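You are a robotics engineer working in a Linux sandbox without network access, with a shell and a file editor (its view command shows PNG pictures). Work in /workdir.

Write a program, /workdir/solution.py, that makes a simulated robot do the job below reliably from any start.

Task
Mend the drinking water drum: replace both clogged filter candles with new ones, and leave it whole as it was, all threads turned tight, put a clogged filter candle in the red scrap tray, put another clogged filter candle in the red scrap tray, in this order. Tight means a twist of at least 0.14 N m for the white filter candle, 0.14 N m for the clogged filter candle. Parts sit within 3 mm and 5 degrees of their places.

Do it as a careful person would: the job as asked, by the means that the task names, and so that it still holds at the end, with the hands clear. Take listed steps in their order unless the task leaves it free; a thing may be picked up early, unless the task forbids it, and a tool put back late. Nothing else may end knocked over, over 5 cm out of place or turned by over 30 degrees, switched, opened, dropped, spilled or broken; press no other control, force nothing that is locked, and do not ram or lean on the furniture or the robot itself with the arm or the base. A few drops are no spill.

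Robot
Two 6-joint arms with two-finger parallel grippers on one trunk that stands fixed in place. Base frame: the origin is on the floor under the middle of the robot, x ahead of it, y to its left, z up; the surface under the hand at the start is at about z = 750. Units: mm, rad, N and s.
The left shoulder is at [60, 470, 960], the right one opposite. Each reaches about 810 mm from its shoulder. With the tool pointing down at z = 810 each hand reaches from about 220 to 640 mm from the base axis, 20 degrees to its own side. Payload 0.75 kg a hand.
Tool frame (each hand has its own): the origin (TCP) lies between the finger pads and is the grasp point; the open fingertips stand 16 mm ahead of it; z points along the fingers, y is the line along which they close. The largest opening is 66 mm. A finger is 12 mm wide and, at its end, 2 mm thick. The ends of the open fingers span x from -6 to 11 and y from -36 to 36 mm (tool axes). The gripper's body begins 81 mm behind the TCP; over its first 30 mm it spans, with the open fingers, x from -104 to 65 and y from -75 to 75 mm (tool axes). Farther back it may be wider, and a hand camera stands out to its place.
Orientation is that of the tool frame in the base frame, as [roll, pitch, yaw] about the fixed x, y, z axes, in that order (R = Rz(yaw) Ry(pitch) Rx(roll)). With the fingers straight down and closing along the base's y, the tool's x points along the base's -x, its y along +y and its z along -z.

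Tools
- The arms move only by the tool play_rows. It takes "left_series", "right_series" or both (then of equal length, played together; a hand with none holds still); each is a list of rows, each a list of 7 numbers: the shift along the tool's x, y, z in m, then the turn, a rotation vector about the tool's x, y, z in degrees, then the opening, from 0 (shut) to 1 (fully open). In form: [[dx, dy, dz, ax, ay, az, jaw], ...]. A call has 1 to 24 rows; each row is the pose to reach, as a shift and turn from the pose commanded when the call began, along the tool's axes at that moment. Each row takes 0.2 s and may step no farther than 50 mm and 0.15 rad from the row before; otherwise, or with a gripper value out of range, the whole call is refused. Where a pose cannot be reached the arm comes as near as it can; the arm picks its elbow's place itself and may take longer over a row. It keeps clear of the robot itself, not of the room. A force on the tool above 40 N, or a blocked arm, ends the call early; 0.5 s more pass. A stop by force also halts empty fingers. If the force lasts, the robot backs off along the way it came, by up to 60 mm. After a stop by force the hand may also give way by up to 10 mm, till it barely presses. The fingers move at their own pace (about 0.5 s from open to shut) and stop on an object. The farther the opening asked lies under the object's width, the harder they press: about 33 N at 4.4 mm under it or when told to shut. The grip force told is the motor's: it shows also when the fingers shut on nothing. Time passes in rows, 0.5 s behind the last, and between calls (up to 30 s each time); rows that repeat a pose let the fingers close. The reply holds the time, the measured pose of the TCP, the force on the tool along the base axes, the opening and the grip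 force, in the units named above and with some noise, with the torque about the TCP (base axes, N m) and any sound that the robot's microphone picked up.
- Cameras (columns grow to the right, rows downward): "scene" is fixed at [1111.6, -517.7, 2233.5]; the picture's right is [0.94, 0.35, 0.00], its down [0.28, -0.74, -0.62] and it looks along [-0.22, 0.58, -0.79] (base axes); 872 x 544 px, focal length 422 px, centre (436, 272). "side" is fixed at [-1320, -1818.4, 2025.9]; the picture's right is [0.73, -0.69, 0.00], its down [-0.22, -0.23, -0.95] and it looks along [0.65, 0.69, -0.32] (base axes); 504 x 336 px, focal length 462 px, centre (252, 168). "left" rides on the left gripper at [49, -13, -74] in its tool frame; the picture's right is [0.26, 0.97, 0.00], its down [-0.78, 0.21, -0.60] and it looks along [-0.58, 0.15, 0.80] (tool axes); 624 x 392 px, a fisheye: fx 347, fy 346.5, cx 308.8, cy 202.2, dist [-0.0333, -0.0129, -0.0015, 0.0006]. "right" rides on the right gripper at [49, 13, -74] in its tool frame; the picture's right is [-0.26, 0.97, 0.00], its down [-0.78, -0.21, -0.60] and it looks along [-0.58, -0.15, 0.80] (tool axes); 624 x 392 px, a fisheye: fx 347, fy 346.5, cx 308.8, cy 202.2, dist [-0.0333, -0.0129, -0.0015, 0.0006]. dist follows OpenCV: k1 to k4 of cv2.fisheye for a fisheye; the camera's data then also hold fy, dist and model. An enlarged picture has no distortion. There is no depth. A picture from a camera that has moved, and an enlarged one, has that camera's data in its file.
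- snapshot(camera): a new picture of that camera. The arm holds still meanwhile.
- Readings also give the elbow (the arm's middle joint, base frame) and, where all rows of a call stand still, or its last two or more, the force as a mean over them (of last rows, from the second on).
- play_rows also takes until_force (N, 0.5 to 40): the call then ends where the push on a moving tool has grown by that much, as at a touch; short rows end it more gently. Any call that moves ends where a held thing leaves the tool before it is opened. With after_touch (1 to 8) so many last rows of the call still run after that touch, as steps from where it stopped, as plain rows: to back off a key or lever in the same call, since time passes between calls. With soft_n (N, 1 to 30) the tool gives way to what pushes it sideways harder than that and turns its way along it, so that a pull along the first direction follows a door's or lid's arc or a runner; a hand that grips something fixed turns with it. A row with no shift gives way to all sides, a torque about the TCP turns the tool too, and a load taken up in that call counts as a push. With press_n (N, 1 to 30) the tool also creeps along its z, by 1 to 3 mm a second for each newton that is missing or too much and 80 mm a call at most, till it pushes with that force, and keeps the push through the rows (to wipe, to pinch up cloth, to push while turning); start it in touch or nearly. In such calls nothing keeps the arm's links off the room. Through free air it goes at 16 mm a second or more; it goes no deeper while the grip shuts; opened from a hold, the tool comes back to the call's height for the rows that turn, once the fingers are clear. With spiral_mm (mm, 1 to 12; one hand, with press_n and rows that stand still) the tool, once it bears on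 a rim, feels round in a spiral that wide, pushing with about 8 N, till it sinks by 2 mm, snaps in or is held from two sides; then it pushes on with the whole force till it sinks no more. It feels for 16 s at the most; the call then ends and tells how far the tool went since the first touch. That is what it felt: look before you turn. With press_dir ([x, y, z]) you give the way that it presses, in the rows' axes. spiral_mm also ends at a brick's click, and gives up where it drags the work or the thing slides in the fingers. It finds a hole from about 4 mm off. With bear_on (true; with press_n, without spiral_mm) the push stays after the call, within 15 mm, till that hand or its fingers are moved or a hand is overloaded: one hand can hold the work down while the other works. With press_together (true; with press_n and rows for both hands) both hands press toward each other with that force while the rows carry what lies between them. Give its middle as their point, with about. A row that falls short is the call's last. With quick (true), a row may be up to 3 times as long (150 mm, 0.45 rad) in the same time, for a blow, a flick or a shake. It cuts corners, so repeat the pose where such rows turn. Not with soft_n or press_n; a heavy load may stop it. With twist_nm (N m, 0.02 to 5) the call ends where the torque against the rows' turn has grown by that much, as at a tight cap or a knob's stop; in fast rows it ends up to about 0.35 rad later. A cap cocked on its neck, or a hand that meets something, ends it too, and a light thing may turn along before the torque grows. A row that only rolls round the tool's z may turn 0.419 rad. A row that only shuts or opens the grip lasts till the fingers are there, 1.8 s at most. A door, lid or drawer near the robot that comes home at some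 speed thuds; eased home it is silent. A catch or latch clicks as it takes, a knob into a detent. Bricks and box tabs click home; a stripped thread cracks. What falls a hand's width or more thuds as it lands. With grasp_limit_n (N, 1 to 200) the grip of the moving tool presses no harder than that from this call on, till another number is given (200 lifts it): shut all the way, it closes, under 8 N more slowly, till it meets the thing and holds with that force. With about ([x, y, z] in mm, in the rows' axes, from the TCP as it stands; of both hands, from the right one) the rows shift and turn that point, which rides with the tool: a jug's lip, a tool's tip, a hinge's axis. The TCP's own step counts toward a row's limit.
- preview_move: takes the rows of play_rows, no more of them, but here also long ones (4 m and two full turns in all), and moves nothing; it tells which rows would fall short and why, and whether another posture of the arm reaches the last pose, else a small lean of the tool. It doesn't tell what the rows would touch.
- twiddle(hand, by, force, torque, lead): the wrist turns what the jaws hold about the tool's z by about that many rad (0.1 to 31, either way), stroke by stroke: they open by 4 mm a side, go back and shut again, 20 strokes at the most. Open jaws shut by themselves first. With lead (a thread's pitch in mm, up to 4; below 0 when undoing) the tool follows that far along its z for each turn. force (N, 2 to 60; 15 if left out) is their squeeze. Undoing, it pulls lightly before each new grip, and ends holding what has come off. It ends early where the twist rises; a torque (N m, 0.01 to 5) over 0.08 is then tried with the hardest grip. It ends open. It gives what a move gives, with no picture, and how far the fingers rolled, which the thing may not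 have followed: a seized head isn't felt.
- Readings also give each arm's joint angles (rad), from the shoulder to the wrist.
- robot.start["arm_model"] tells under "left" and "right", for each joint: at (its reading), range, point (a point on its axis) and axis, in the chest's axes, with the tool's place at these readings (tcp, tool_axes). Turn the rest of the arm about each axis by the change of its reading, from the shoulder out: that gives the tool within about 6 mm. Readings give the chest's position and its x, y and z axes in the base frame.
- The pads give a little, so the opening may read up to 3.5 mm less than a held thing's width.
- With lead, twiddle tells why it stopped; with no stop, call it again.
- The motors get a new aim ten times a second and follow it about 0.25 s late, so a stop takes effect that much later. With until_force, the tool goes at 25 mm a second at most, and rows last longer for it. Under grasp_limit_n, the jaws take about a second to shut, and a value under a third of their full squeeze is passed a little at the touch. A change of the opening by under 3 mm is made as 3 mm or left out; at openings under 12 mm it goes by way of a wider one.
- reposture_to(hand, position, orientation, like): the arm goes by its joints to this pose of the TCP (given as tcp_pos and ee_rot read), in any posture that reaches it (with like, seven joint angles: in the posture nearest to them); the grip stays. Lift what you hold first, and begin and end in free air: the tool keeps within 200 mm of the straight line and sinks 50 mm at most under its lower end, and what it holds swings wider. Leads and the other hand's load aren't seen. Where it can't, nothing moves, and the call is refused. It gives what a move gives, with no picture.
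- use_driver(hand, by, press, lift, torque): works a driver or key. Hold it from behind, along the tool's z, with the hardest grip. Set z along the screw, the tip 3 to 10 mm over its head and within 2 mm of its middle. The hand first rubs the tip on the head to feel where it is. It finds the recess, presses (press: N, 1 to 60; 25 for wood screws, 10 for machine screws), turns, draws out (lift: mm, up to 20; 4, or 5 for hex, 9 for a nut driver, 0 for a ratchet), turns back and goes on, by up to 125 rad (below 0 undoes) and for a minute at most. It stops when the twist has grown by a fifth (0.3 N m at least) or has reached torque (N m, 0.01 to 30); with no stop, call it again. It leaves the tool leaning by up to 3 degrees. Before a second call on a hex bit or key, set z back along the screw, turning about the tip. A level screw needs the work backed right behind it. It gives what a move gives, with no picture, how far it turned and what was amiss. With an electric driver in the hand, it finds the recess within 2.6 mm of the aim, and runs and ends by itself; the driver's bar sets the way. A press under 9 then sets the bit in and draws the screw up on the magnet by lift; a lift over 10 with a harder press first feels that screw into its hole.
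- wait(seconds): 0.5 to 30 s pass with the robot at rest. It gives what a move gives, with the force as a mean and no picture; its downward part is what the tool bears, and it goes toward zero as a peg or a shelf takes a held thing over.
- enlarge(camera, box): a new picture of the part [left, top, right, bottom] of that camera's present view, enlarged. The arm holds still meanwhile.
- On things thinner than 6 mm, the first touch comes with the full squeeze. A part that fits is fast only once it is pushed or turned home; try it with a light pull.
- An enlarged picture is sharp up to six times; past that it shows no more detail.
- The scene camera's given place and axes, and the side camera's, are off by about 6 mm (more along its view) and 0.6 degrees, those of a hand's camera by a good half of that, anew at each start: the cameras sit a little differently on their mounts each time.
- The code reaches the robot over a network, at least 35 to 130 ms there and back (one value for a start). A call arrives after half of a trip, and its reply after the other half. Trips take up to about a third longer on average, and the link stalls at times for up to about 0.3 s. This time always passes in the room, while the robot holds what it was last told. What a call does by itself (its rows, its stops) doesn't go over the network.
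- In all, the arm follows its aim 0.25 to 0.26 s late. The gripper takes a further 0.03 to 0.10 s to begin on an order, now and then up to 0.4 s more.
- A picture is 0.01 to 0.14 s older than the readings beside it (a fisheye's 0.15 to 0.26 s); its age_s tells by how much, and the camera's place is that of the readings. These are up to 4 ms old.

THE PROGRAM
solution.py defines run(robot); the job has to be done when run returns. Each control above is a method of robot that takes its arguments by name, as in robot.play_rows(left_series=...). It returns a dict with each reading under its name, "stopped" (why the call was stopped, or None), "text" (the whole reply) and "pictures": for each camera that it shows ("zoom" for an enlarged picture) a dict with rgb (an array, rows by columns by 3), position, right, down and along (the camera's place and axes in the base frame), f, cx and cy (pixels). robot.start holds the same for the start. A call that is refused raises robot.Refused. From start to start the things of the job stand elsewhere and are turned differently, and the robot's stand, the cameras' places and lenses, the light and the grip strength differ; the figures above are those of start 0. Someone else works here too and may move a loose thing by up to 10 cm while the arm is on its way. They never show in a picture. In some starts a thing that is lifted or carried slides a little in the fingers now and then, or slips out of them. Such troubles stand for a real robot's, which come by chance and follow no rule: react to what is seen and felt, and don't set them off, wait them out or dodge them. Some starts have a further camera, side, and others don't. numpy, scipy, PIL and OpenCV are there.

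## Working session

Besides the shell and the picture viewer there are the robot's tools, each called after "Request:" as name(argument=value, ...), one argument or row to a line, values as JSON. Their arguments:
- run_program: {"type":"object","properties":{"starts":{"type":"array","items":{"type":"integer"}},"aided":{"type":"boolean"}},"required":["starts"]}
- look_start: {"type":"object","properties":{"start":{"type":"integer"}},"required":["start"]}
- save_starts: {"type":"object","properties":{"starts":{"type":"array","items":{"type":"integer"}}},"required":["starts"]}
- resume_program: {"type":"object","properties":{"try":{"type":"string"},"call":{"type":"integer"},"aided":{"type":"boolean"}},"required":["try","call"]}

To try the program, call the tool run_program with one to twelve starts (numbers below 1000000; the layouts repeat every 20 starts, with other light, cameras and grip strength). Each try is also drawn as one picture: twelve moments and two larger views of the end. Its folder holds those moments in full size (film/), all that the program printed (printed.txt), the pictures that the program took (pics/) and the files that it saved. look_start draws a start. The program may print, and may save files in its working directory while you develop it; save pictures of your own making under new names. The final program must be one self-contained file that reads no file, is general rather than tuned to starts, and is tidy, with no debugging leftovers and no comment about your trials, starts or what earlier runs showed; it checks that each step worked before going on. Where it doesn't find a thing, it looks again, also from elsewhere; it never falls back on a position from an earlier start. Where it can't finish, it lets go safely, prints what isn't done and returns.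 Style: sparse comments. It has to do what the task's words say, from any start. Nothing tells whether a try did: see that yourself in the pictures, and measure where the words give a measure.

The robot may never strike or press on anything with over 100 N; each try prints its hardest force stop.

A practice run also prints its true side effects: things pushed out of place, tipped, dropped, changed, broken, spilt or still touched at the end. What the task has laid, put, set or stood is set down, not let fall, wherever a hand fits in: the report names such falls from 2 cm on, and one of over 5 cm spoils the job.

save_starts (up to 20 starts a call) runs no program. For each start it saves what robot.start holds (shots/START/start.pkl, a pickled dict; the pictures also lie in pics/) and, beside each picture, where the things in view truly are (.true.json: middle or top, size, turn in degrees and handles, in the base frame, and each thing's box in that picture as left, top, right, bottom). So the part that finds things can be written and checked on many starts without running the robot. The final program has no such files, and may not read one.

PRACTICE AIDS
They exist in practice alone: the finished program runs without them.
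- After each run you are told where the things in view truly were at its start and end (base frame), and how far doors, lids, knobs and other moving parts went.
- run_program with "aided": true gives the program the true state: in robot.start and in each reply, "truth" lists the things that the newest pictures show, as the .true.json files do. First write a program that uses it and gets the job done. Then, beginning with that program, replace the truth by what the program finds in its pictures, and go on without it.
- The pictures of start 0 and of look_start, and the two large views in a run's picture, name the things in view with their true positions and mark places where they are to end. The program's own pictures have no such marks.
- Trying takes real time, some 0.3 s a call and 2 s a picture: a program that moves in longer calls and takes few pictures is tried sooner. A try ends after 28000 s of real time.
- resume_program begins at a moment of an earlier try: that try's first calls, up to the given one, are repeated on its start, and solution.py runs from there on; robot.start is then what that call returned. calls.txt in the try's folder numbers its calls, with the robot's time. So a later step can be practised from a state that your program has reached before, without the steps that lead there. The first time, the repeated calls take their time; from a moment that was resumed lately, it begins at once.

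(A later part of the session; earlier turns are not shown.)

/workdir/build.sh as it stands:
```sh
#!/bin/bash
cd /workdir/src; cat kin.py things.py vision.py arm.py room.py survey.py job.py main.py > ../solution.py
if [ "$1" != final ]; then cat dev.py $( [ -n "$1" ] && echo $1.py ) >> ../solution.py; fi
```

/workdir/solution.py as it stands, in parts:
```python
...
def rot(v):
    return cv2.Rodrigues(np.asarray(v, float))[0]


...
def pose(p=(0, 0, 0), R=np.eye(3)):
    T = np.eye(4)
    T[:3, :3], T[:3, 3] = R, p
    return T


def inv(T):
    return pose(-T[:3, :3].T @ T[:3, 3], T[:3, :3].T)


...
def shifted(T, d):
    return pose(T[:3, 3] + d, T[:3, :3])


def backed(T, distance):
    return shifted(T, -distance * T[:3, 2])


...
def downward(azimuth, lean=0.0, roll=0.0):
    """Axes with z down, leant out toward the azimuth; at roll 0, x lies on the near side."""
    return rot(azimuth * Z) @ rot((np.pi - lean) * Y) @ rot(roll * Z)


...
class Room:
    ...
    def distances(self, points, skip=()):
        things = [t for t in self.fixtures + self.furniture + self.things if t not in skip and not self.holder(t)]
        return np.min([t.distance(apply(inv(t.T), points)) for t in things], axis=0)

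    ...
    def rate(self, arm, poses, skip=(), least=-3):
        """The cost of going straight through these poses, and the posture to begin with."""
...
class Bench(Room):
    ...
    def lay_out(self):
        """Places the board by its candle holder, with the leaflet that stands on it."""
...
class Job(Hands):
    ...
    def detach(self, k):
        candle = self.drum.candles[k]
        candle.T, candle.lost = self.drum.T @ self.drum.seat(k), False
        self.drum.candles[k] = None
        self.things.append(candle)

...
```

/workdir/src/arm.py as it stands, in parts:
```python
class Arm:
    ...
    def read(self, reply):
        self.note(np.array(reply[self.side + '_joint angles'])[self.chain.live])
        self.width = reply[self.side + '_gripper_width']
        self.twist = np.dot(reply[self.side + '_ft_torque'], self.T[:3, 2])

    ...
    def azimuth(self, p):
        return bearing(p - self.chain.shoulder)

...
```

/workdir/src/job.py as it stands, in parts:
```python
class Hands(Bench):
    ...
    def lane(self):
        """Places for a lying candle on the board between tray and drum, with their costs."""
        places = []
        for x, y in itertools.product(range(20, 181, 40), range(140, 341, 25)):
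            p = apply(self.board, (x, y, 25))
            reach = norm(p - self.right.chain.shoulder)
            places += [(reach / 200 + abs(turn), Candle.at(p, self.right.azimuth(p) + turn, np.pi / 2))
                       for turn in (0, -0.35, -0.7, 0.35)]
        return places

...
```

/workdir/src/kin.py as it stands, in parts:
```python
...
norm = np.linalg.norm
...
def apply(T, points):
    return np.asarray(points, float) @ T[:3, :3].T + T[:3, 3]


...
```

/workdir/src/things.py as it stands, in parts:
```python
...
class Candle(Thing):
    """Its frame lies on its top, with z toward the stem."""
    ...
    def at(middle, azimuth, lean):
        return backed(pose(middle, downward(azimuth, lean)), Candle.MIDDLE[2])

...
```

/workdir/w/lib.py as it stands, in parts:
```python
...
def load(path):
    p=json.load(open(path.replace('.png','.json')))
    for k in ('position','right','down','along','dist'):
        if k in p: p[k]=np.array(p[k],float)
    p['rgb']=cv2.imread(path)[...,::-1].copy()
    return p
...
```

```bash
cd /workdir && cat src/dev.py && cat w/fake.py && cat w/g.py w/big.py w/v.py; ls runs
```

```text
import pickle, time, os, sys, traceback, copy
np.set_printoptions(precision=2,suppress=True,linewidth=200)
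LOG=[]; OUT=open(os.environ.get('DEVLOG','log.txt'),'w'); DEV=dict(job=None,truth=[],t=0); EVENTS=[]
def say(*a):
    print(*a,file=OUT,flush=True)
def tag(t):
    j=DEV['job']
    return t.name.split()[0]+str((j.new if t.new else j.clogged).index(t)) if isinstance(t,Candle) else t.name.split()[-1]
def state():
    j=DEV['job']
    if not j: return {}
    return dict(arms={a.side:dict(q=a.q.copy(),raw=a.raw.copy(),slack=a.slack.copy(),command=a.command.copy(),error=a.error.copy(),hold=a.hold,held=a.held and tag(a.held),width=a.width,jaw=a.jaw,lag=a.lag.copy()) for a in j.arms},
        things={tag(t):(t.T.copy(),t.lost) for t in j.things},sockets=[c and (tag(c),c.undone) for c in j.drum.candles])
class Spy:
    def __init__(s,r): s.r=r; s.start=r.start; s.Refused=r.Refused; s.n=0
    def __getattr__(s,name):
        def call(**kw):
            who=[f.name for f in traceback.extract_stack()[-12:-1] if f.name not in('play','follow','<genexpr>','wrapped','attempt','run','plain_run','<module>','_attempt')]
            try: r=getattr(s.r,name)(**kw)
            except s.Refused as e:
                say('REFUSED',name,e); raise
            s.n+=1; DEV['t']=r.get('t',DEV['t'])
            LOG.append(dict(n=s.n,name=name,kw=kw,r=r,who=who,**state()))
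            side=kw.get('hand') or ('left' if 'left_series' in kw else 'right' if 'right_series' in kw else None)
            if side and side+'_tcp_pos' in r:
                extra=[l for l in r['text'].split('\n') if not l.startswith(('t:','left_','right_','chest','left joints','right joints'))]
                say(f"#{s.n} t{DEV['t']} {'.'.join(who[-2:])} {side[0]}",len(kw.get(side+'_series',[])),r[side+'_tcp_pos'],'q',np.array(r[side+'_joint angles'])[[0,1,3,4,5,6]],'F',r[side+'_force'],'Mz',r[side+'_ft_torque'][2],'w',r[side+'_gripper_width'],*extra)
            else:
                DEV['truth']=r.get('truth',[])
                say(f"#{s.n} SNAP",kw.get('camera','')[:1],'.'.join(who[-3:-1]),*[f"{o['name'][:4] if o['name']!='filter drum' else 'DRUM'}{[int(v) for v in o['centre']]}y{int(o['yaw'])}t{o['tilt']}".replace(' ','') for o in DEV['truth'] if 'centre' in o and 'board' not in o['name']])
            return r
        return call
def versus(t,T):
    name,z={Lid:('drum lid',21.2),Drum:('filter drum',79),Tray:('red scrap tray',27)}.get(type(t)) or ('white filter candle' if t.new else 'clogged filter candle',63.5)
    c=apply(T,z*Z); o=[np.array(o['centre']) for o in DEV['truth'] if o['name']==name]
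    tilt=np.degrees(np.arccos(min(1,abs(T[2,2]))))
    return f"{c.round(1)} tilt {tilt:.1f}"+(f" yaw {np.degrees(bearing(T[:3,0])):.1f}" if type(t) in(Drum,Tray) else '')+(f" err {(c-min(o,key=lambda p:norm(p-c))).round(1)}" if o else '')
def wrap(cls,name,after):
    f=getattr(cls,name)
    def wrapped(*a,**k):
        r=f(*a,**k); after(r,*a,**k); return r
    setattr(cls,name,wrapped)
def _tracked(fit,view,t,T,spread):
    EVENTS.append(dict(n=len(LOG),kind='track',tag=tag(t),prior=T,spread=spread,T=fit.T,support=fit.support,cam=view.T))
    say('     track',tag(t),f'{fit.support:.2f}/{len(fit.hits)}',versus(t,fit.T),'moved',(apply(fit.T,t.MIDDLE)-apply(T,t.MIDDLE)).round(1),'' if fit.sure else 'UNSURE')
def _found(fit,view,t,*a):
    EVENTS.append(dict(n=len(LOG),kind='find',tag=tag(t),T=fit and fit.T,support=fit and fit.support,cam=view.T))
    say('     find',tag(t),fit and f'{fit.support:.2f}/{len(fit.hits)} '+versus(t,fit.T))
wrap(View,'track',_tracked); wrap(View,'find',_found)
wrap(Job,'__init__',lambda r,s,robot:DEV.update(job=s))
wrap(Job,'gauge',lambda r,*a:say('     gauge',np.round(r,1)))
wrap(Job,'turn',lambda r,s,c,*a,**k:say('     turn',r,'undone',round(c.undone,2)))
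wrap(Job,'lid_lean',lambda r,*a:say('     lean',np.degrees(r[:2]).round(1)))
wrap(Job,'choose',lambda r,s,a,*b,**k:say('     plan',r[0].round(2),r[1][-1][:3,3].round(),r[1][-1][:3,2].round(2)))
wrap(Job,'survey',lambda r,s:[say('   ERR',np.degrees(a.error[:6]),a.error[6:9],np.degrees(a.error[9:12]),a.error[12:]) for a in s.arms]+[say('   AT',tag(t),t.middle.round(1)) for t in s.things])
_cal=calibrate
def calibrate(arms,fits):
    r=_cal(arms,fits); say('     calibrate',len(fits),'median',np.median(r).round(1),'bad',int((r>30).sum())); return r
_att=Job.attempt
def _attempt(s,step,*a):
    def logged(*a):
        say(f"== {step.__name__} {[tag(v) if isinstance(v,Thing) else v for v in a]} try {s.failures} t{DEV['t']}")
        try: step(*a)
        except Trouble as e:
            say('!! TROUBLE',e,[f.name for f in traceback.extract_tb(e.__traceback__)][1:]); DEV['troubles']=DEV.get('troubles',0)+1
            if DEV['troubles']>DEV.get('most',9): raise RuntimeError('too many troubles')
            raise
    return _att(s,logged,*a)
Job.attempt=_attempt
plain_run=run
def run(robot):
    t0=time.time()
    try: plain_run(Spy(robot))
    except Exception:
        say(traceback.format_exc()); print(traceback.format_exc()[-300:])
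    finally:
        say('END t',DEV['t'],'real',round(time.time()-t0),'cpu',round(time.process_time()))
        if 'DEVLOG' not in os.environ: pickle.dump((robot.start,LOG,EVENTS),open('log.pkl','wb'))
# kinematic stand-in with made-up vision: python fake.py START [slip_at_call]; log in w/fake_START.txt
import pickle,numpy as np,json,glob,sys,os
n=int(sys.argv[1]); os.environ['DEVLOG']=f'/workdir/w/fake_{n}.txt'
exec(open('/workdir/solution.py').read())
opt=dict(a.split('=') for a in sys.argv[2:])
class Fake:
    class Refused(Exception): pass
    def __init__(s):
        s.start=pickle.load(open(f'/workdir/shots/{n}/start.pkl','rb')); s.t=0; s.n=0
        D=[o for f in glob.glob(f'/workdir/shots/{n}/pics/*scene.true.json') for o in json.load(open(f))['things'] if o['name']=='drum lid'][0]['centre']; D=np.r_[D[:2],759.]
        s.W=dict(lid=pose(D+150*Z),drum=pose(D,rot(np.pi/2*Z)),tray=pose(D+[43,-485,0]),new0=pose(D+[-95,-535,131],downward(0)),new1=pose(D+[-95,-445,131],downward(0)))
        s.sock={'clogged0':[0,0.],'clogged1':[1,0.]}; s.sync()
        s.c={k:Chain(s.start,k) for k in ('left','right')}; s.q={k:np.array(s.start[k+'_joint angles'])[s.c[k].live] for k in s.c}; s.w=dict(left=66,right=66); s.h={}; s.tw=0; s.least=(99,)
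    def sync(s):
        for c,(k,u) in s.sock.items(): s.W[c]=s.W['drum']@pose((100*k-50,0,153.5+min(u,8*np.pi)/2/np.pi*1.75),downward(0))
    def reply(s,stopped=None):
        s.n+=1
        if str(s.n) in opt:
            what=opt[str(s.n)].split(',')
            if what[0]=='slip':
                for k,(c,_) in list(s.h.items()):
                    if c not in s.sock:
                        p=s.W[c][:3,3]; del s.h[k]; s.w[k]=0; s.W[c]=pose((p[0],p[1],759)) if c=='lid' else Candle.at((p[0]+float(what[1]),p[1]+float(what[2]),784),float(what[3]),np.pi/2); say('FAKE slip',c)
            else: s.W[what[0]]=shifted(s.W[what[0]],[float(what[1]),float(what[2]),0]); s.sync(); say('FAKE moved',what)
        r=dict(stopped=stopped,text='',t=round(s.t,1),truth=[],pictures={})
        for k in s.c:
            q=np.zeros(7); q[s.c[k].live]=s.q[k]
            r.update({k+'_joint angles':list(q),k+'_tcp_pos':list(s.c[k].fk(s.q[k])[:3,3].round(1).tolist()),k+'_force':[0,0,0],k+'_ft_torque':[0,0,s.tw],k+'_gripper_width':s.w[k]})
        return r
    def to(s,k,q):
        q0=s.q[k]; s.q[k]=q; T=s.c[k].fk(q); s.tw=0
        j=DEV['job']; a=j.arms[k=='right']; g=j.gaps(a,[q+a.offset],[] if j.calibrated else j.furniture).min()
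        if g<-7: say('FAKE close',k,round(g))
        if k in s.h:
            c,H=s.h[k]
            if c in s.sock:
                kk,u=s.sock[c]; d=(T@H)[:3,3]-s.W[c][:3,3]
                if u>8*np.pi and d[2]>6: del s.sock[c]
                else:
                    if abs(q-q0)[5]>1e-3 and abs(q-q0)[:5].max()<1e-3:
                        s.sock[c][1]=max(0,u+q[5]-q0[5])
                        if s.sock[c][1]==0: s.tw=.45
                    elif norm(d[:2])>3.9: s.W['drum']=shifted(s.W['drum'],d*[1,1,0])
                    s.sync(); return
            s.W[c]=T@H
            if c=='lid':
                floor=909 if norm((s.W[c]-s.W['drum'])[:2,3])<100 else 759; s.W[c][2,3]=max(s.W[c][2,3],floor)
            elif c[:3]=='new':
                for kk in (0,1):
                    d=apply(inv(s.W['drum'])@s.W[c],127*Z)-[100*kk-50,0,26.5]
                    if norm(d[:2])<3 and d[2]<7: s.sock[c]=[kk,8*np.pi]; s.sync(); s.h[k]=c,inv(T)@s.W[c]
    def play_rows(s,left_series=None,right_series=None,**kw):
        k='left' if left_series else 'right'; rows=left_series or right_series; T0=s.c[k].fk(s.q[k]); last=np.eye(4); assert len(rows)<=24; s.t+=0.6
        for r in rows:
            D=pose(np.array(r[:3])*1000,rot(np.radians(r[3:6]))); d=gap(last,D); last=D; s.t+=.2
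            assert norm(d[:3])<=50 and norm(d[3:])<=(0.419 if norm(d[:5])<1e-6 else 0.15),d
            s.to(k,min(s.c[k].ik(T0@D),key=lambda q:abs(q-s.q[k]).max()))
            if s.tw and 'twist_nm' in kw: return s.reply('twist')
        jaw=rows[-1][6]; T=s.c[k].fk(s.q[k])
        if jaw>.5: s.w[k]=66*jaw; s.h.pop(k,None)
        elif s.w[k]>50:
            s.w[k]=0
            for c,W in s.W.items():
                p=apply(inv(W),T[:3,3])
                if c=='lid' and norm(p-37*Z)<15 or c[-1] in '01' and norm(p[:2])<9 and 10<p[2]<100: s.h[k]=c,inv(T)@W; s.w[k]=31 if c=='lid' else 45
        return s.reply()
    def reposture_to(s,hand,position,orientation,like):
        q=np.array(like)[s.c[hand].live]; s.t+=0.8+abs(q-s.q[hand]).max()/1.4
        for v in np.linspace(s.q[hand],q,6)[1:]: s.to(hand,v)
        return s.reply()
    def snapshot(s,camera):
        p=dict(s.start['pictures'][camera]); c=s.c[camera]
        T=s.c[camera].fk(s.q[camera])@inv(c.fk(np.array(s.start[camera+'_joint angles'])[c.live]))@camera_pose(p)
        p.update(position=T[:3,3],right=T[:3,0],down=T[:3,1],along=T[:3,2]); return dict(s.reply(),pictures={camera:p})
F=Fake(); DEV['most']=int(opt.get('most',9))
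def match(v,t,T,spread):
    W=F.W[tag(t)]
    if isinstance(t,(Lid,Candle)): W=W@pose(R=rot(bearing(W[:3,:2].T@T[:3,0])*Z))
    P,S,tints=v.outline(t,W); d=gap(T@pose(t.MIDDLE),W@pose(t.MIDDLE))
    if len(P)<20 or abs(d/np.diag(spread)).max()>5: return Fit(v,t,T)
    N=S/np.sum(S**2,1,keepdims=True); J=np.c_[N,np.cross(P-apply(W,t.MIDDLE),N)]
    if isinstance(t,(Lid,Candle)): pass
    return Fit(v,t,W,J.T@J*.3,np.full(len(P),.8),tints)
View.match=match; View.scan=lambda v,t,g,radius=40:[F.W[tag(t)] if isinstance(t,(Candle,Drum)) else pose(F.W[tag(t)][:3,3],t.resting()[:3,:3])]; View.blobs=lambda *a:[]
Candle.admits=lambda s,f:f.share(BLUE)>.3
_init=Arm.__init__
def init(s,*a): _init(s,*a); s.lag*=0
Arm.__init__=init; Arm.SLACK=Arm.SLACK*0; Arm.STIFFNESS=1e5
run(F)
print(n,'t',round(F.t),'calls',F.n,F.sock,{k:apply(inv(F.W['drum' if k=='lid' else 'tray'])@F.W[k],60*Z).round().tolist() for k in ('lid','clogged0','clogged1')})
import sys
from lib import *
d=glob.glob(f'../runs/{sys.argv[1]}*')[0]
s,LOG=pickle.load(open(d+'/log.pkl','rb'))
sc=float(sys.argv[3]); want=[int(a) for a in sys.argv[4:]]
T=[]
for e in LOG:
    if e['r'].get('pictures') and (not want or e['n'] in want):
        for c,p in e['r']['pictures'].items():
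            im=p['rgb']; k=sc*624/im.shape[1]
            im=cv2.resize(im,None,fx=k,fy=k,interpolation=cv2.INTER_AREA if k<1 else cv2.INTER_CUBIC); cv2.putText(im,f"{e['n']}{c[0]}",(5,18),0,0.6,(0,255,0),2); T.append(im)
grid(T,int(sys.argv[2]),'o.png')
import sys
from lib import *
d=glob.glob(f'../runs/{sys.argv[1]}*')[0]
s,LOG=pickle.load(open(d+'/log.pkl','rb'))
T=[]
for a in sys.argv[3:]:
    n,x0,y0,x1,y1=map(int,a.split(','))
    im=list(LOG[n-1]['r']['pictures'].values())[0]['rgb'][y0:y1,x0:x1]; k=600/max(im.shape[:2])
    T.append(cv2.resize(im,None,fx=k,fy=k,interpolation=cv2.INTER_CUBIC))
grid(T,int(sys.argv[2]),'o.png')
import sys,time
from lib import *
for f in ('kin','things','vision'): exec(open(f'/workdir/src/{f}.py').read())
np.set_printoptions(precision=2,suppress=True,linewidth=200)
def camT(p): return pose(p['position'],Rotation.from_matrix(np.c_[p['right'],p['down'],p['along']]).as_matrix())
def fingers(width):
    h=width/2
    P=np.array([(6,0,17),(-6,0,17),(6,3,17),(-6,3,17),(14,34,-25),(18,45,-50),(-16,0,-60),(20,0,-60),(20,60,-70),(-16,0,-81)],float)
    return [(P+[0,h,0])*[1,s,1] for s in (1,-1)]
KNOWN={8:dict(left=([2.32,.79,-1.24,-5.19,1.01,.1],(2.37,.49,.1)),right=([1.53,1.01,-.79,-4.44,.21,.88],(-3.64,1.15,-1.65))),
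2:dict(left=([-1.57,.68,-1.09,3.17,1.41,2.76],(-3.42,.52,-.29)),right=([.24,1.2,-2.85,-1.48,3.61,-.33],(-2.22,-.45,1.42)))}
class Run:
    def __init__(s,name):
        s.start,s.LOG=pickle.load(open(f'/workdir/runs/{name}/log.pkl','rb')); s.k=int(name.split('start')[1])
        s.c={k:Chain(s.start,k) for k in ('left','right')}
        s.M={k:inv(c.fk(np.array(s.start[k+'_joint angles'])[c.live]))@camT(s.start['pictures'][k]) for k,c in s.c.items()}
    def view(s,n,others=()):
        e=s.LOG[n-1]; side=e['kw']['camera']; p=e['r']['pictures'][side]; a=e['arms'][side]; c=s.c[side]
        raw=min(c.ik(camT(p)@inv(s.M[side])),key=lambda q:abs(q-a['raw']).max())
        T=c.fk(raw+a['slack']+rad(KNOWN[s.k][side][0])); v=View(p,T@shifted(s.M[side],KNOWN[s.k][side][1]),[apply(T,f) for f in fingers(a['width'])],others)
        v.tool=T; v.truth=e['r']['truth']; v.n=n; v.arm=a; v.raw=raw; return v
def show(v,fits,sc=1,txt=''):
    im=v.lens['rgb'].copy(); im[v.open==0]=(im[v.open==0]*0.7+[0,0,50]).astype(np.uint8)
    im=cv2.resize(im,None,fx=sc,fy=sc,interpolation=cv2.INTER_CUBIC if sc>1 else cv2.INTER_AREA)
    for f in fits:
        if not len(f.hits): continue
        for u,h in zip(v.pixels(f.points),f.hits): cv2.circle(im,tuple(np.rint(((u+.5)*sc-.5)*16).astype(int)),int(16*max(1,sc*.8)),(0,255,0) if h>.5 else (255,0,255),-1,cv2.LINE_AA,4)
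    cv2.putText(im,f"{getattr(v,'n','')} "+' '.join(f'{f.support:.2f}' for f in fits)+txt,(5,18),0,0.55,(255,255,0),2); return im
def cen(v,name): return [np.array(o['centre']) for o in v.truth if name in o['name']]
from scipy.spatial import cKDTree
def fit_shape(c,D,setp,p,sig,spread,iters=7,prior=None):
    p=np.array(p,float); sig=np.array(sig,float)
    for it in range(iters):
        setp(p); H=np.diag(1/sig**2)*.1; g=np.zeros(len(p)); F=[]
        for d in D:
            v=d[0]; f=v.match(c,d[1],spread); F.append(f)
            if f.support<0.3: continue
            P,S,t=v.outline(c,f.T); cl,pl=v.edges(P,S,t,10); k=(cl*np.exp(-pl**2/18)).argmax(1); i=np.arange(len(P)); res=pl[i,k]; w=cl[i,k]/(1+(res/(2.5 if it<3 else 1))**2)**2
            N=S/np.sum(S**2,1,keepdims=True); J=np.c_[N,np.cross(P-f.T[:3,3],N)]
            def sd(pp):
                setp(pp); rows=moved(f.T,c.outline(apply(inv(f.T),v.eye))); 
                j=cKDTree(rows[:,:3]).query(P)[1]; return np.sum((rows[j,:3]-P)*N,1)
            b=sd(p); K=np.array([(sd(p+e*.02)-b)/.02 for e in np.eye(len(p))]).T; K[abs(K)>15]=0; setp(p)
            A=J.T*w@J+np.diag([1e-3]*3+[10]*3); B=J.T*w@K
            H+=K.T*w@K-B.T@np.linalg.solve(A,B); g+=K.T@(w*res)-B.T@np.linalg.solve(A,J.T@(w*res))
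        p=p+np.linalg.solve(H,g); print(p,np.sqrt(np.diag(np.linalg.inv(H))),np.mean([f.support for f in F]).round(3))
    return F
def old(k):
    s,LOG=pickle.load(open(f'/workdir/runs/005_start{k}/log.pkl','rb')); out=[]
    for n,e in enumerate(LOG):
        if e['tag']!='snap': continue
        side=e['side']; c=Chain(s,side); M=inv(c.fk(np.array(s[side+'_joint angles'])[c.live]))@camT(s['pictures'][side]); p=e['r']['pictures'][side]
        q=np.array(e['q']); q=q[c.live] if len(q)==7 else q
        raw=min(c.ik(camT(p)@inv(M)),key=lambda a:abs(a-q).max()); T=c.fk(raw+rad(KNOWN[k][side][0]))
        v=View(p,T@shifted(M,KNOWN[k][side][1]),[apply(T,f) for f in fingers(66)]); v.n=f'{k}{side[0]}{n}'; v.raw=raw; v.tool=T; out.append(v)
    return out
for f in ('arm','room','survey'): exec(open(f'/workdir/src/{f}.py').read())
def replay(name):
    "room and all hand views of a run, as Arm.look builds them (with zero errors unless logged)"
    start,LOG=pickle.load(open(f'/workdir/runs/{name}/log.pkl','rb'))
    class Rb: pass
    Rb.start=start; room=Room(Rb); views=[]
    for e in LOG:
        if e['name']=='snapshot' and e['kw']['camera'] in ('left','right'):
            side=e['kw']['camera']; a=room.arms[side=='right']; st=e['arms'][side]
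            a.raw,a.slack,a.width=st['raw'],st['slack'],st['width']; a.correct(st.get('error',np.zeros(15))); Rb.snapshot=lambda camera: e['r']
            v=a.look(); v.n=e['n']; v.truth=e['r'].get('truth',[]); v.raw=a.raw; v.state=st; v.entry=e; views.append(v)
    return room,views
DS={0:(430,250),1:(430,150),2:(530,250),4:(430,250),5:(480,350),7:(430,350),8:(480,350),9:(430,250),10:(530,150),11:(480,200),12:(530,300),19:(530,350)}
def truths(k):
    D=np.r_[DS[k],759.]
    return [Lid(pose(D+150*Z)),Tray(pose(D+[43,-485,0])),*[Candle(pose(D+[-95,y,131],downward(0)),True) for y in (-535,-445)]]
002_start6
003_start0
004_start2
004_start8
005_start2
005_start8
006_start8
007_start8
008_start8
009_start6
010_start8
011_start2
011_start8
012_start0
012_start1
012_start10
012_start11
012_start12
012_start19
012_start2
012_start4
012_start5
012_start7
012_start8
012_start9
```

```bash
cd /workdir && python - <<'E'
import re
s=open('src/job.py').read()
old=s[s.index("        for x, y in itertools.product(range(20, 181, 40)"):s.index("        return places")]
new='''        for x, y, turn in itertools.product(range(10, 191, 20), range(135, 341, 20), (0, -0.35, -0.7, 0.35, 0.7)):
            p = apply(self.board, (x, y, 25))
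            cost = norm(p - self.right.chain.shoulder) / 100 + abs(turn)
            places.append((cost, Candle.at(p, self.right.azimuth(p) + turn, np.pi / 2)))
'''
s=s.replace(old,new)
open('src/job.py','w').write(s)
E
./build.sh && cd w && (python fake.py 19 & python fake.py 12; wait); grep -n "plan\|TROUBLE\|==\|FAKE" fake_19.txt | tail -60
```

```text
Trouble: the right hand has no room or reach.
Trouble: the right hand has no room or reach.
Trouble: the right hand has no room or reach.
Trouble: the right hand has no room or reach.
Trouble: the right hand has no room or reach.
Trouble: the right hand has no room or reach.
Trouble: the right hand has no room or reach.
Trouble: the right hand has no room or reach.
Trouble: the right hand has no room or reach.
eback (most recent call last):
  File "<string>", line 1564, in run
  File "<string>", line 1486, in run
  File "<string>", line 1462, in let_go
  File "<string>", line 1559, in _attempt
  File "<string>", line 1450, in attempt
  File "<string>", line 1557, in logged
RuntimeError: too many troubles

12 t 371 calls 293 {'new0': [0, 0]} {'lid': [180.0, -175.0, 60.0], 'clogged0': [-128.0, 170.0, 20.0], 'clogged1': [-83.0, 205.0, 269.0]}
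Trouble: the right hand has no room or reach.
Trouble: the right hand has no room or reach.
Trouble: the right hand has no room or reach.
Trouble: the right hand has no room or reach.
Trouble: the right hand has no room or reach.
Trouble: the right hand has no room or reach.
Trouble: the right hand has no room or reach.
Trouble: the right hand has no room or reach.
Trouble: the right hand has no room or reach.
eback (most recent call last):
  File "<string>", line 1564, in run
  File "<string>", line 1486, in run
  File "<string>", line 1462, in let_go
  File "<string>", line 1559, in _attempt
  File "<string>", line 1450, in attempt
  File "<string>", line 1557, in logged
RuntimeError: too many troubles

19 t 365 calls 286 {'new0': [0, 0]} {'lid': [180.0, -175.0, 60.0], 'clogged0': [-128.0, 150.0, 20.0], 'clogged1': [-83.0, 165.0, 255.0]}
1:== wrapped [] try 0 t0
4:     plan [ 0.5  -0.36  1.56 -0.    1.69 -0.26] [ 307.  335. 1178.] [ 0.22 -0.12 -0.97]
10:     plan [ 0.5  -0.02  1.43 -0.    1.72 -0.26] [ 367. -301. 1108.] [ 0. -0. -1.]
52:     plan [ 0.87  0.37  1.28 -0.    0.99 -0.26] [ 422.   44. 1021.] [ 0.31 -0.37 -0.87]
73:== open_drum [] try 0 t41.8
74:     plan [ 0.25 -0.05  1.88  0.    0.76 -0.  ] [700. 531. 804.] [ 0.51 -0.13 -0.85]
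96:== find_sockets [] try 0 t58.6
97:     plan [ 0.25  0.27  1.14 -0.    1.73 -0.26] [ 481.  363. 1082.] [ 0.01 -0.   -1.  ]
103:== take_out [0] try 0 t61.0
104:     plan [0.35 0.52 1.11 0.   1.51 1.4 ] [530. 300. 890.] [ 0. -0. -1.]
151:     plan [0.35 0.53 0.87 0.   1.74 1.46] [530. 300. 882.] [-0.  0. -1.]
153:== lay_aside ['clogged0'] try 0 t127.8
159:     plan [0.61 0.75 0.94 0.69 1.14 1.9 ] [490.  26. 901.] [-0.06  0.67 -0.74]
176:     plan [ 0.9   0.88  0.85  0.    1.1  -0.  ] [437.   4. 851.] [ 0.19  0.24 -0.95]
188:== put_in [0] try 0 t154.9
189:     plan [ 1.03  0.3   2.39 -2.04  0.78 -0.46] [ 435. -185.  882.] [ 0.85  0.18 -0.5 ]
208:     plan [ 0.65  0.41  1.27  0.42  1.13 -0.95] [448.  48. 941.] [ 0.04 -0.5  -0.87]
225:     plan [0.35 0.54 0.84 0.   1.76 1.8 ] [530. 300. 889.] [ 0. -0. -1.]
248:== screw_home [0] try 0 t201.7
249:     plan [0.35 0.52 1.09 0.   1.54 1.4 ] [530. 300. 896.] [ 0. -0. -1.]
301:== take_out [1] try 0 t271.7
302:     plan [ 0.15  0.42  1.26 -0.    1.45 -1.  ] [530. 400. 890.] [ 0. -0. -1.]
350:     plan [ 0.15  0.42  1.06 -0.    1.66 -0.97] [530. 400. 882.] [-0.  0. -1.]
352:== lay_aside ['clogged1'] try 0 t339.8
358:     plan [0.61 0.75 0.94 0.69 1.14 1.9 ] [490.  26. 901.] [-0.06  0.67 -0.74]
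376:!! TROUBLE the right hand has no room or reach ['lay_aside', 'lay', 'wrapped', 'choose']
378:== lay_aside ['clogged1'] try 1 t357.9
381:!! TROUBLE the right hand has no room or reach ['lay_aside', 'lay', 'wrapped', 'choose']
383:== lay_aside ['clogged1'] try 2 t359.1
386:!! TROUBLE the right hand has no room or reach ['lay_aside', 'lay', 'wrapped', 'choose']
388:== lay_aside ['clogged1'] try 3 t360.3
391:!! TROUBLE the right hand has no room or reach ['lay_aside', 'lay', 'wrapped', 'choose']
393:== lay_aside ['clogged1'] try 4 t361.5
396:!! TROUBLE the right hand has no room or reach ['lay_aside', 'lay', 'wrapped', 'choose']
398:== lay_aside ['clogged1'] try 0 t362.7
401:!! TROUBLE the right hand has no room or reach ['lay_aside', 'lay', 'wrapped', 'choose']
403:== lay_aside ['clogged1'] try 1 t363.9
406:!! TROUBLE the right hand has no room or reach ['lay_aside', 'lay', 'wrapped', 'choose']
408:== lay_aside ['clogged1'] try 2 t365.1
411:!! TROUBLE the right hand has no room or reach ['lay_aside', 'lay', 'wrapped', 'choose']
412:== lay_aside ['clogged1'] try 3 t365.1
415:!! TROUBLE the right hand has no room or reach ['lay_aside', 'lay', 'wrapped', 'choose']
416:== lay_aside ['clogged1'] try 4 t365.1
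419:!! TROUBLE the right hand has no room or reach ['lay_aside', 'lay', 'wrapped', 'choose']
```

```bash
cd /workdir && ls shots/19/pics shots/ && python - <<'E'
import cv2,glob,numpy as np
T=[]
for k in (19,12,5,2,0,1,7,10,15):
    f=glob.glob(f'shots/{k}/pics/*scene.png')[0]
    im=cv2.imread(f)[130:420,230:660]
    im=cv2.resize(im,None,fx=1.4,fy=1.4,interpolation=cv2.INTER_CUBIC); cv2.putText(im,str(k),(5,20),0,0.7,(0,255,0),2); T.append(im)
cv2.imwrite('w/o.png',np.vstack([np.hstack(T[i:i+3]) for i in (0,3,6)]))
E
```

```text
shots/:
0
1
10
11
12
13
14
15
16
17
18
19
2
3
4
5
6
7
8
9

shots/19/pics:
000_left.json
000_left.png
000_left.true.json
000_right.json
000_right.png
000_right.true.json
000_scene.json
000_scene.png
000_scene.true.json
000_side.json
000_side.png
000_side.true.json
```

View /workdir/w/o.png

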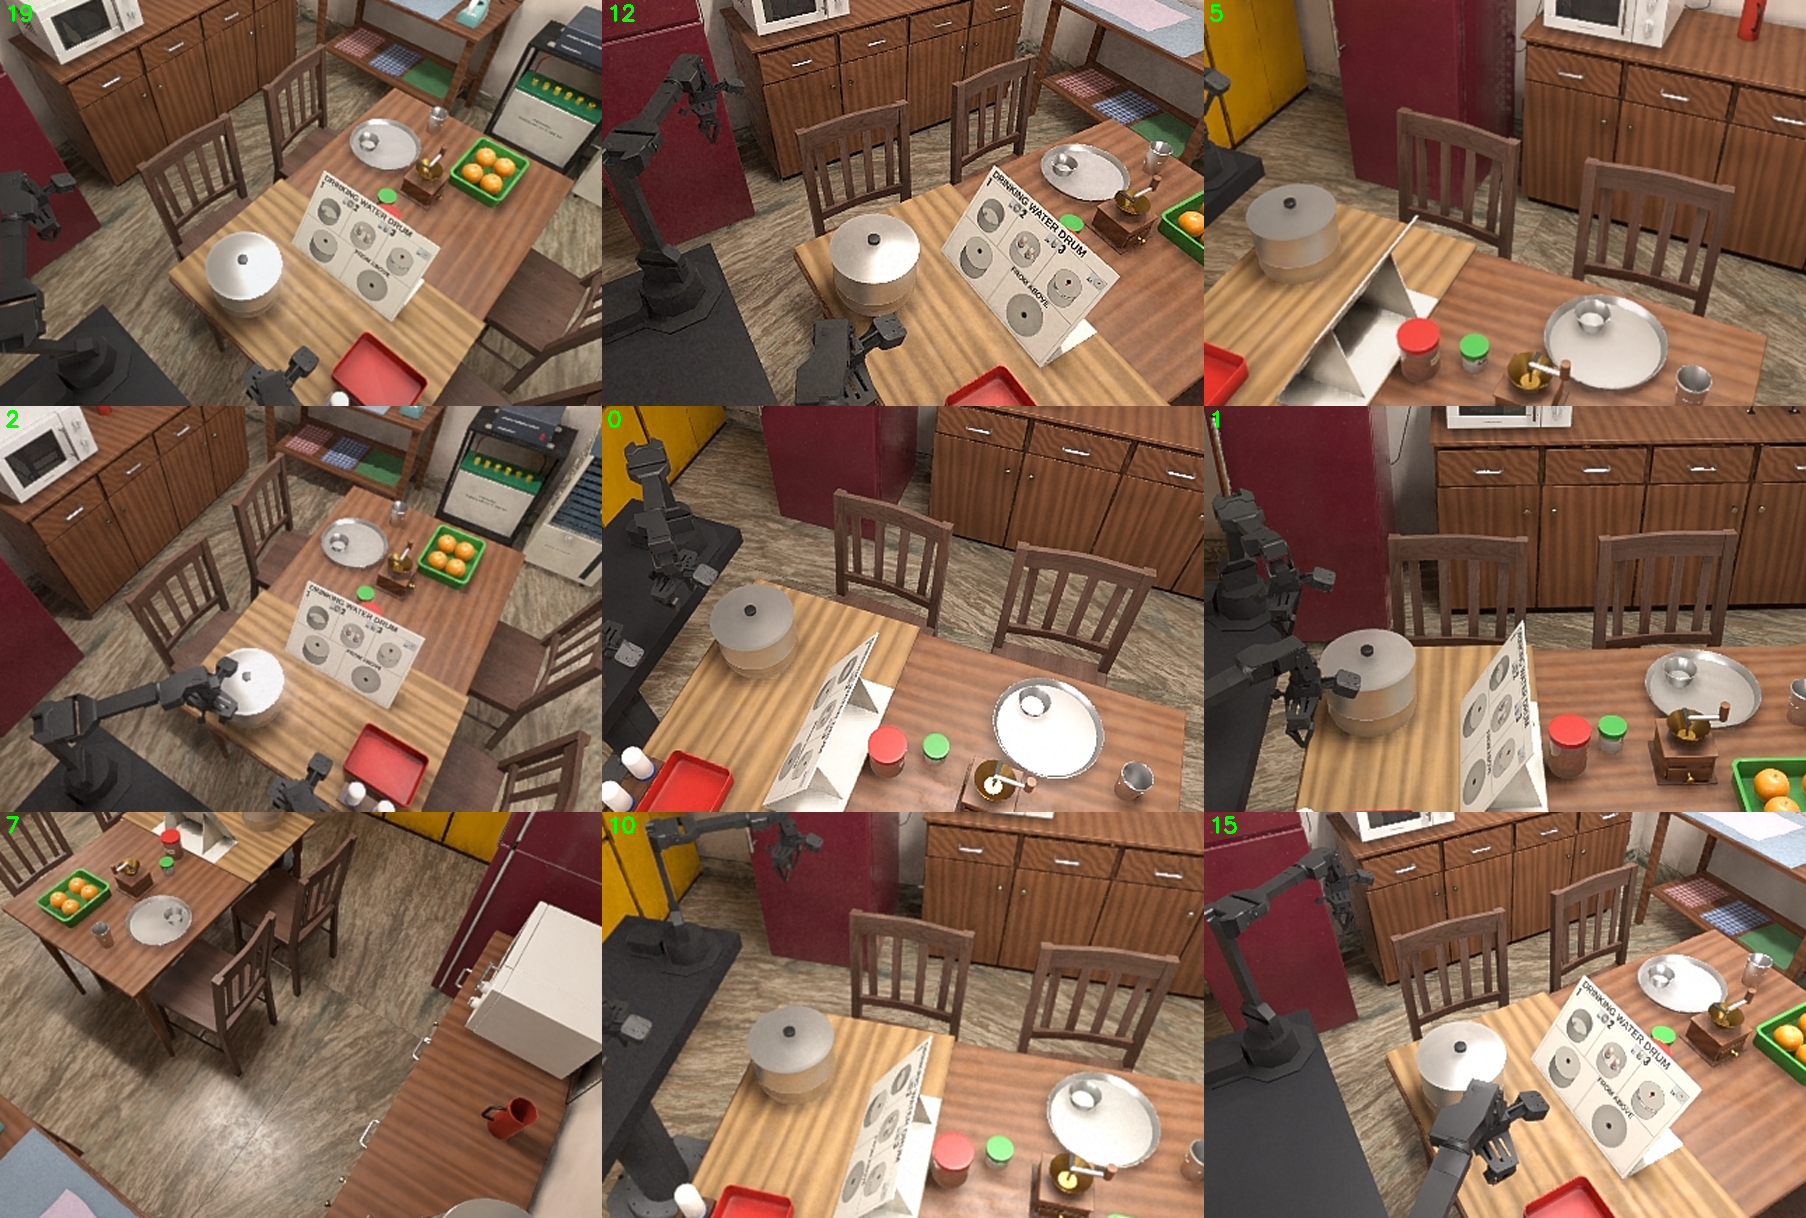

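```bash
cd /workdir/w && cat > lane.py <<'E'
import pickle,sys,os,glob,json
os.environ['DEVLOG']='/dev/null'
exec(open('/workdir/solution.py').read())
def setup(n):
    class R: pass
    R.start=pickle.load(open(f'/workdir/shots/{n}/start.pkl','rb')); j=Job(R)
    D=[o for f in glob.glob(f'/workdir/shots/{n}/pics/*scene.true.json') for o in json.load(open(f))['things'] if o['name']=='drum lid'][0]['centre']; D=np.r_[D[:2],759.]
    j.lid.T=pose(D+150*Z); j.tray.T=pose(D+[43,-485,0]); j.new[0].T=pose(D+[-95,-535,131],downward(0)); j.new[1].T=pose(D+[-95,-445,131],downward(0)); j.lay_out()
    for a in j.arms: a.raw=j.PARKED.copy(); a.slack*=0; a.width=45
    return j
if __name__=='__main__':
  for n in map(int,sys.argv[1:]):
    j=setup(n); c=j.clogged[0]; j.detach(0); a=j.right
    for gi in (0,2):
        a.held,a.hold=c,inv(j.SIDES[gi][1]); print(n,'grip',gi)
        for x in range(-10,171,20):
            row=''
            for y in range(125,331,15):
                best=(99,0)
                for turn,spin in itertools.product((0,-.35,-.7,.35,.7),(0,-.25,.25)):
                    p=apply(j.board,(x,y,25)); place=Candle.at(p,a.azimuth(p)+turn,np.pi/2)
                    if np.min(j.distances(apply(place,c.BALLS[:,:3]))-c.BALLS[:,3])<8: continue
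                    T=place@pose(R=rot(spin*Z))@inv(a.hold)
                    best=min(best,(j.rate(a,[shifted(T,85*Z),T,backed(T,70)])[0],turn))
                row+=f'{best[0]:5.1f}{"=-+"[0 if best[1]==0 else 1 if best[1]<0 else 2]}' if best[0]<99 else '    . '
            print(f'{x:4}',row)
E
python lane.py 19 12
```

```text
19 grip 0
 -10     .  11.5-  9.9+ 10.0= 10.3+ 10.7+ 11.8-    .     .     .     .     .     .     . 
  10     .  12.5- 10.2+ 10.4+ 10.7+ 11.7+    .     .     .     .     .     .     .     . 
  30     .  14.6= 10.7+ 11.1+ 11.8+    .     .     .     .     .     .     .     .     . 
  50     .     .  15.2=    .     .     .     .     .     .     .     .     .     .     . 
  70     .     .     .     .     .     .     .     .     .     .     .     .     .     . 
  90     .     .     .     .     .     .     .     .     .     .     .     .     .     . 
 110     .     .     .     .     .     .     .     .     .     .     .     .     .     . 
 130     .     .     .     .     .     .     .     .     .     .     .     .     .     . 
 150     .     .     .     .     .     .     .     .     .     .     .     .     .     . 
 170     .     .     .     .     .     .     .     .     .     .     .     .     .     . 
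19 grip 2
 -10     .  10.6- 10.5- 10.0-  9.8+  9.8=  9.9= 10.5= 11.2-    .     .     .     .     . 
  10     .  11.5- 11.1- 10.4= 10.2+  9.9= 10.4= 11.1+ 12.5-    .     .     .     .     . 
  30     .     .  12.1- 10.5= 10.1= 10.4= 11.0+ 12.3+    .     .     .     .     .     . 
  50     .     .  13.5= 10.8= 10.6= 11.1+ 12.3+    .     .     .     .     .     .     . 
  70     .     .     .  13.4- 11.4+    .     .     .     .     .     .     .     .     . 
  90     .     .     .     .     .     .     .     .     .     .     .     .     .     . 
 110     .     .     .     .     .     .     .     .     .     .     .     .     .     . 
 130     .     .     .     .     .     .     .     .     .     .     .     .     .     . 
 150     .     .     .     .     .     .     .     .     .     .     .     .     .     . 
 170     .     .     .     .     .     .     .     .     .     .     .     .     .     . 
12 grip 0
 -10     .  10.5-  9.8+  9.7+  9.7=  9.7=  9.9= 10.2- 10.5- 11.4-    .     .     .     . 
  10     .  11.5= 10.2+  9.7=  9.7=  9.9= 10.2- 10.5- 11.3- 12.9-    .     .     .     . 
  30     .  14.5= 10.5+ 10.0+  9.9= 10.3+ 10.5- 11.3- 12.8-    .     .     .     .     . 
  50     .     .  11.4= 10.5= 10.3+ 10.6+ 11.4- 13.0-    .     .     .     .     .     . 
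  70     .     .  14.8- 12.3- 11.1+ 11.7+    .     .     .     .     .     .     .     . 
  90     .     .     .     .  12.8+    .     .     .     .     .     .     .     .     . 
 110     .     .     .     .     .     .     .     .     .     .     .     .     .     . 
 130     .     .     .     .     .     .     .     .     .     .     .     .     .     . 
 150     .     .     .     .     .     .     .     .     .     .     .     .     .     . 
 170     .     .     .     .     .     .     .     .     .     .     .     .     .     . 
12 grip 2
 -10     .  10.2- 10.2-  9.8-  9.8-  9.8-  9.8+  9.7+  9.8=  9.9= 10.2= 10.9- 12.1-    . 
  10     .  12.9- 10.3- 10.0-  9.8-  9.8+  9.7+  9.8=  9.9= 10.1= 10.8- 11.9-    .     . 
  30     .     .  11.0- 10.2-  9.8-  9.7+  9.8=  9.9= 10.1= 10.8- 11.8-    .     .     . 
  50     .     .  13.0- 10.6- 10.0=  9.8=  9.9= 10.2= 10.8- 11.8-    .     .     .     . 
  70     .     .  13.4- 10.9- 10.0=  9.9= 10.3= 10.9+ 11.9-    .     .     .     .     . 
  90     .     .     .  11.6- 10.2= 10.4= 11.0+ 12.2+    .     .     .     .     .     . 
 110     .     .     .  12.4- 11.0= 11.4+    .     .     .     .     .     .     .     . 
 130     .     .     .  14.0- 12.9+    .     .     .     .     .     .     .     .     . 
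 150     .     .     .     .     .     .     .     .     .     .     .     .     .     . 
 170     .     .     .     .     .     .     .     .     .     .     .     .     .     . 
```

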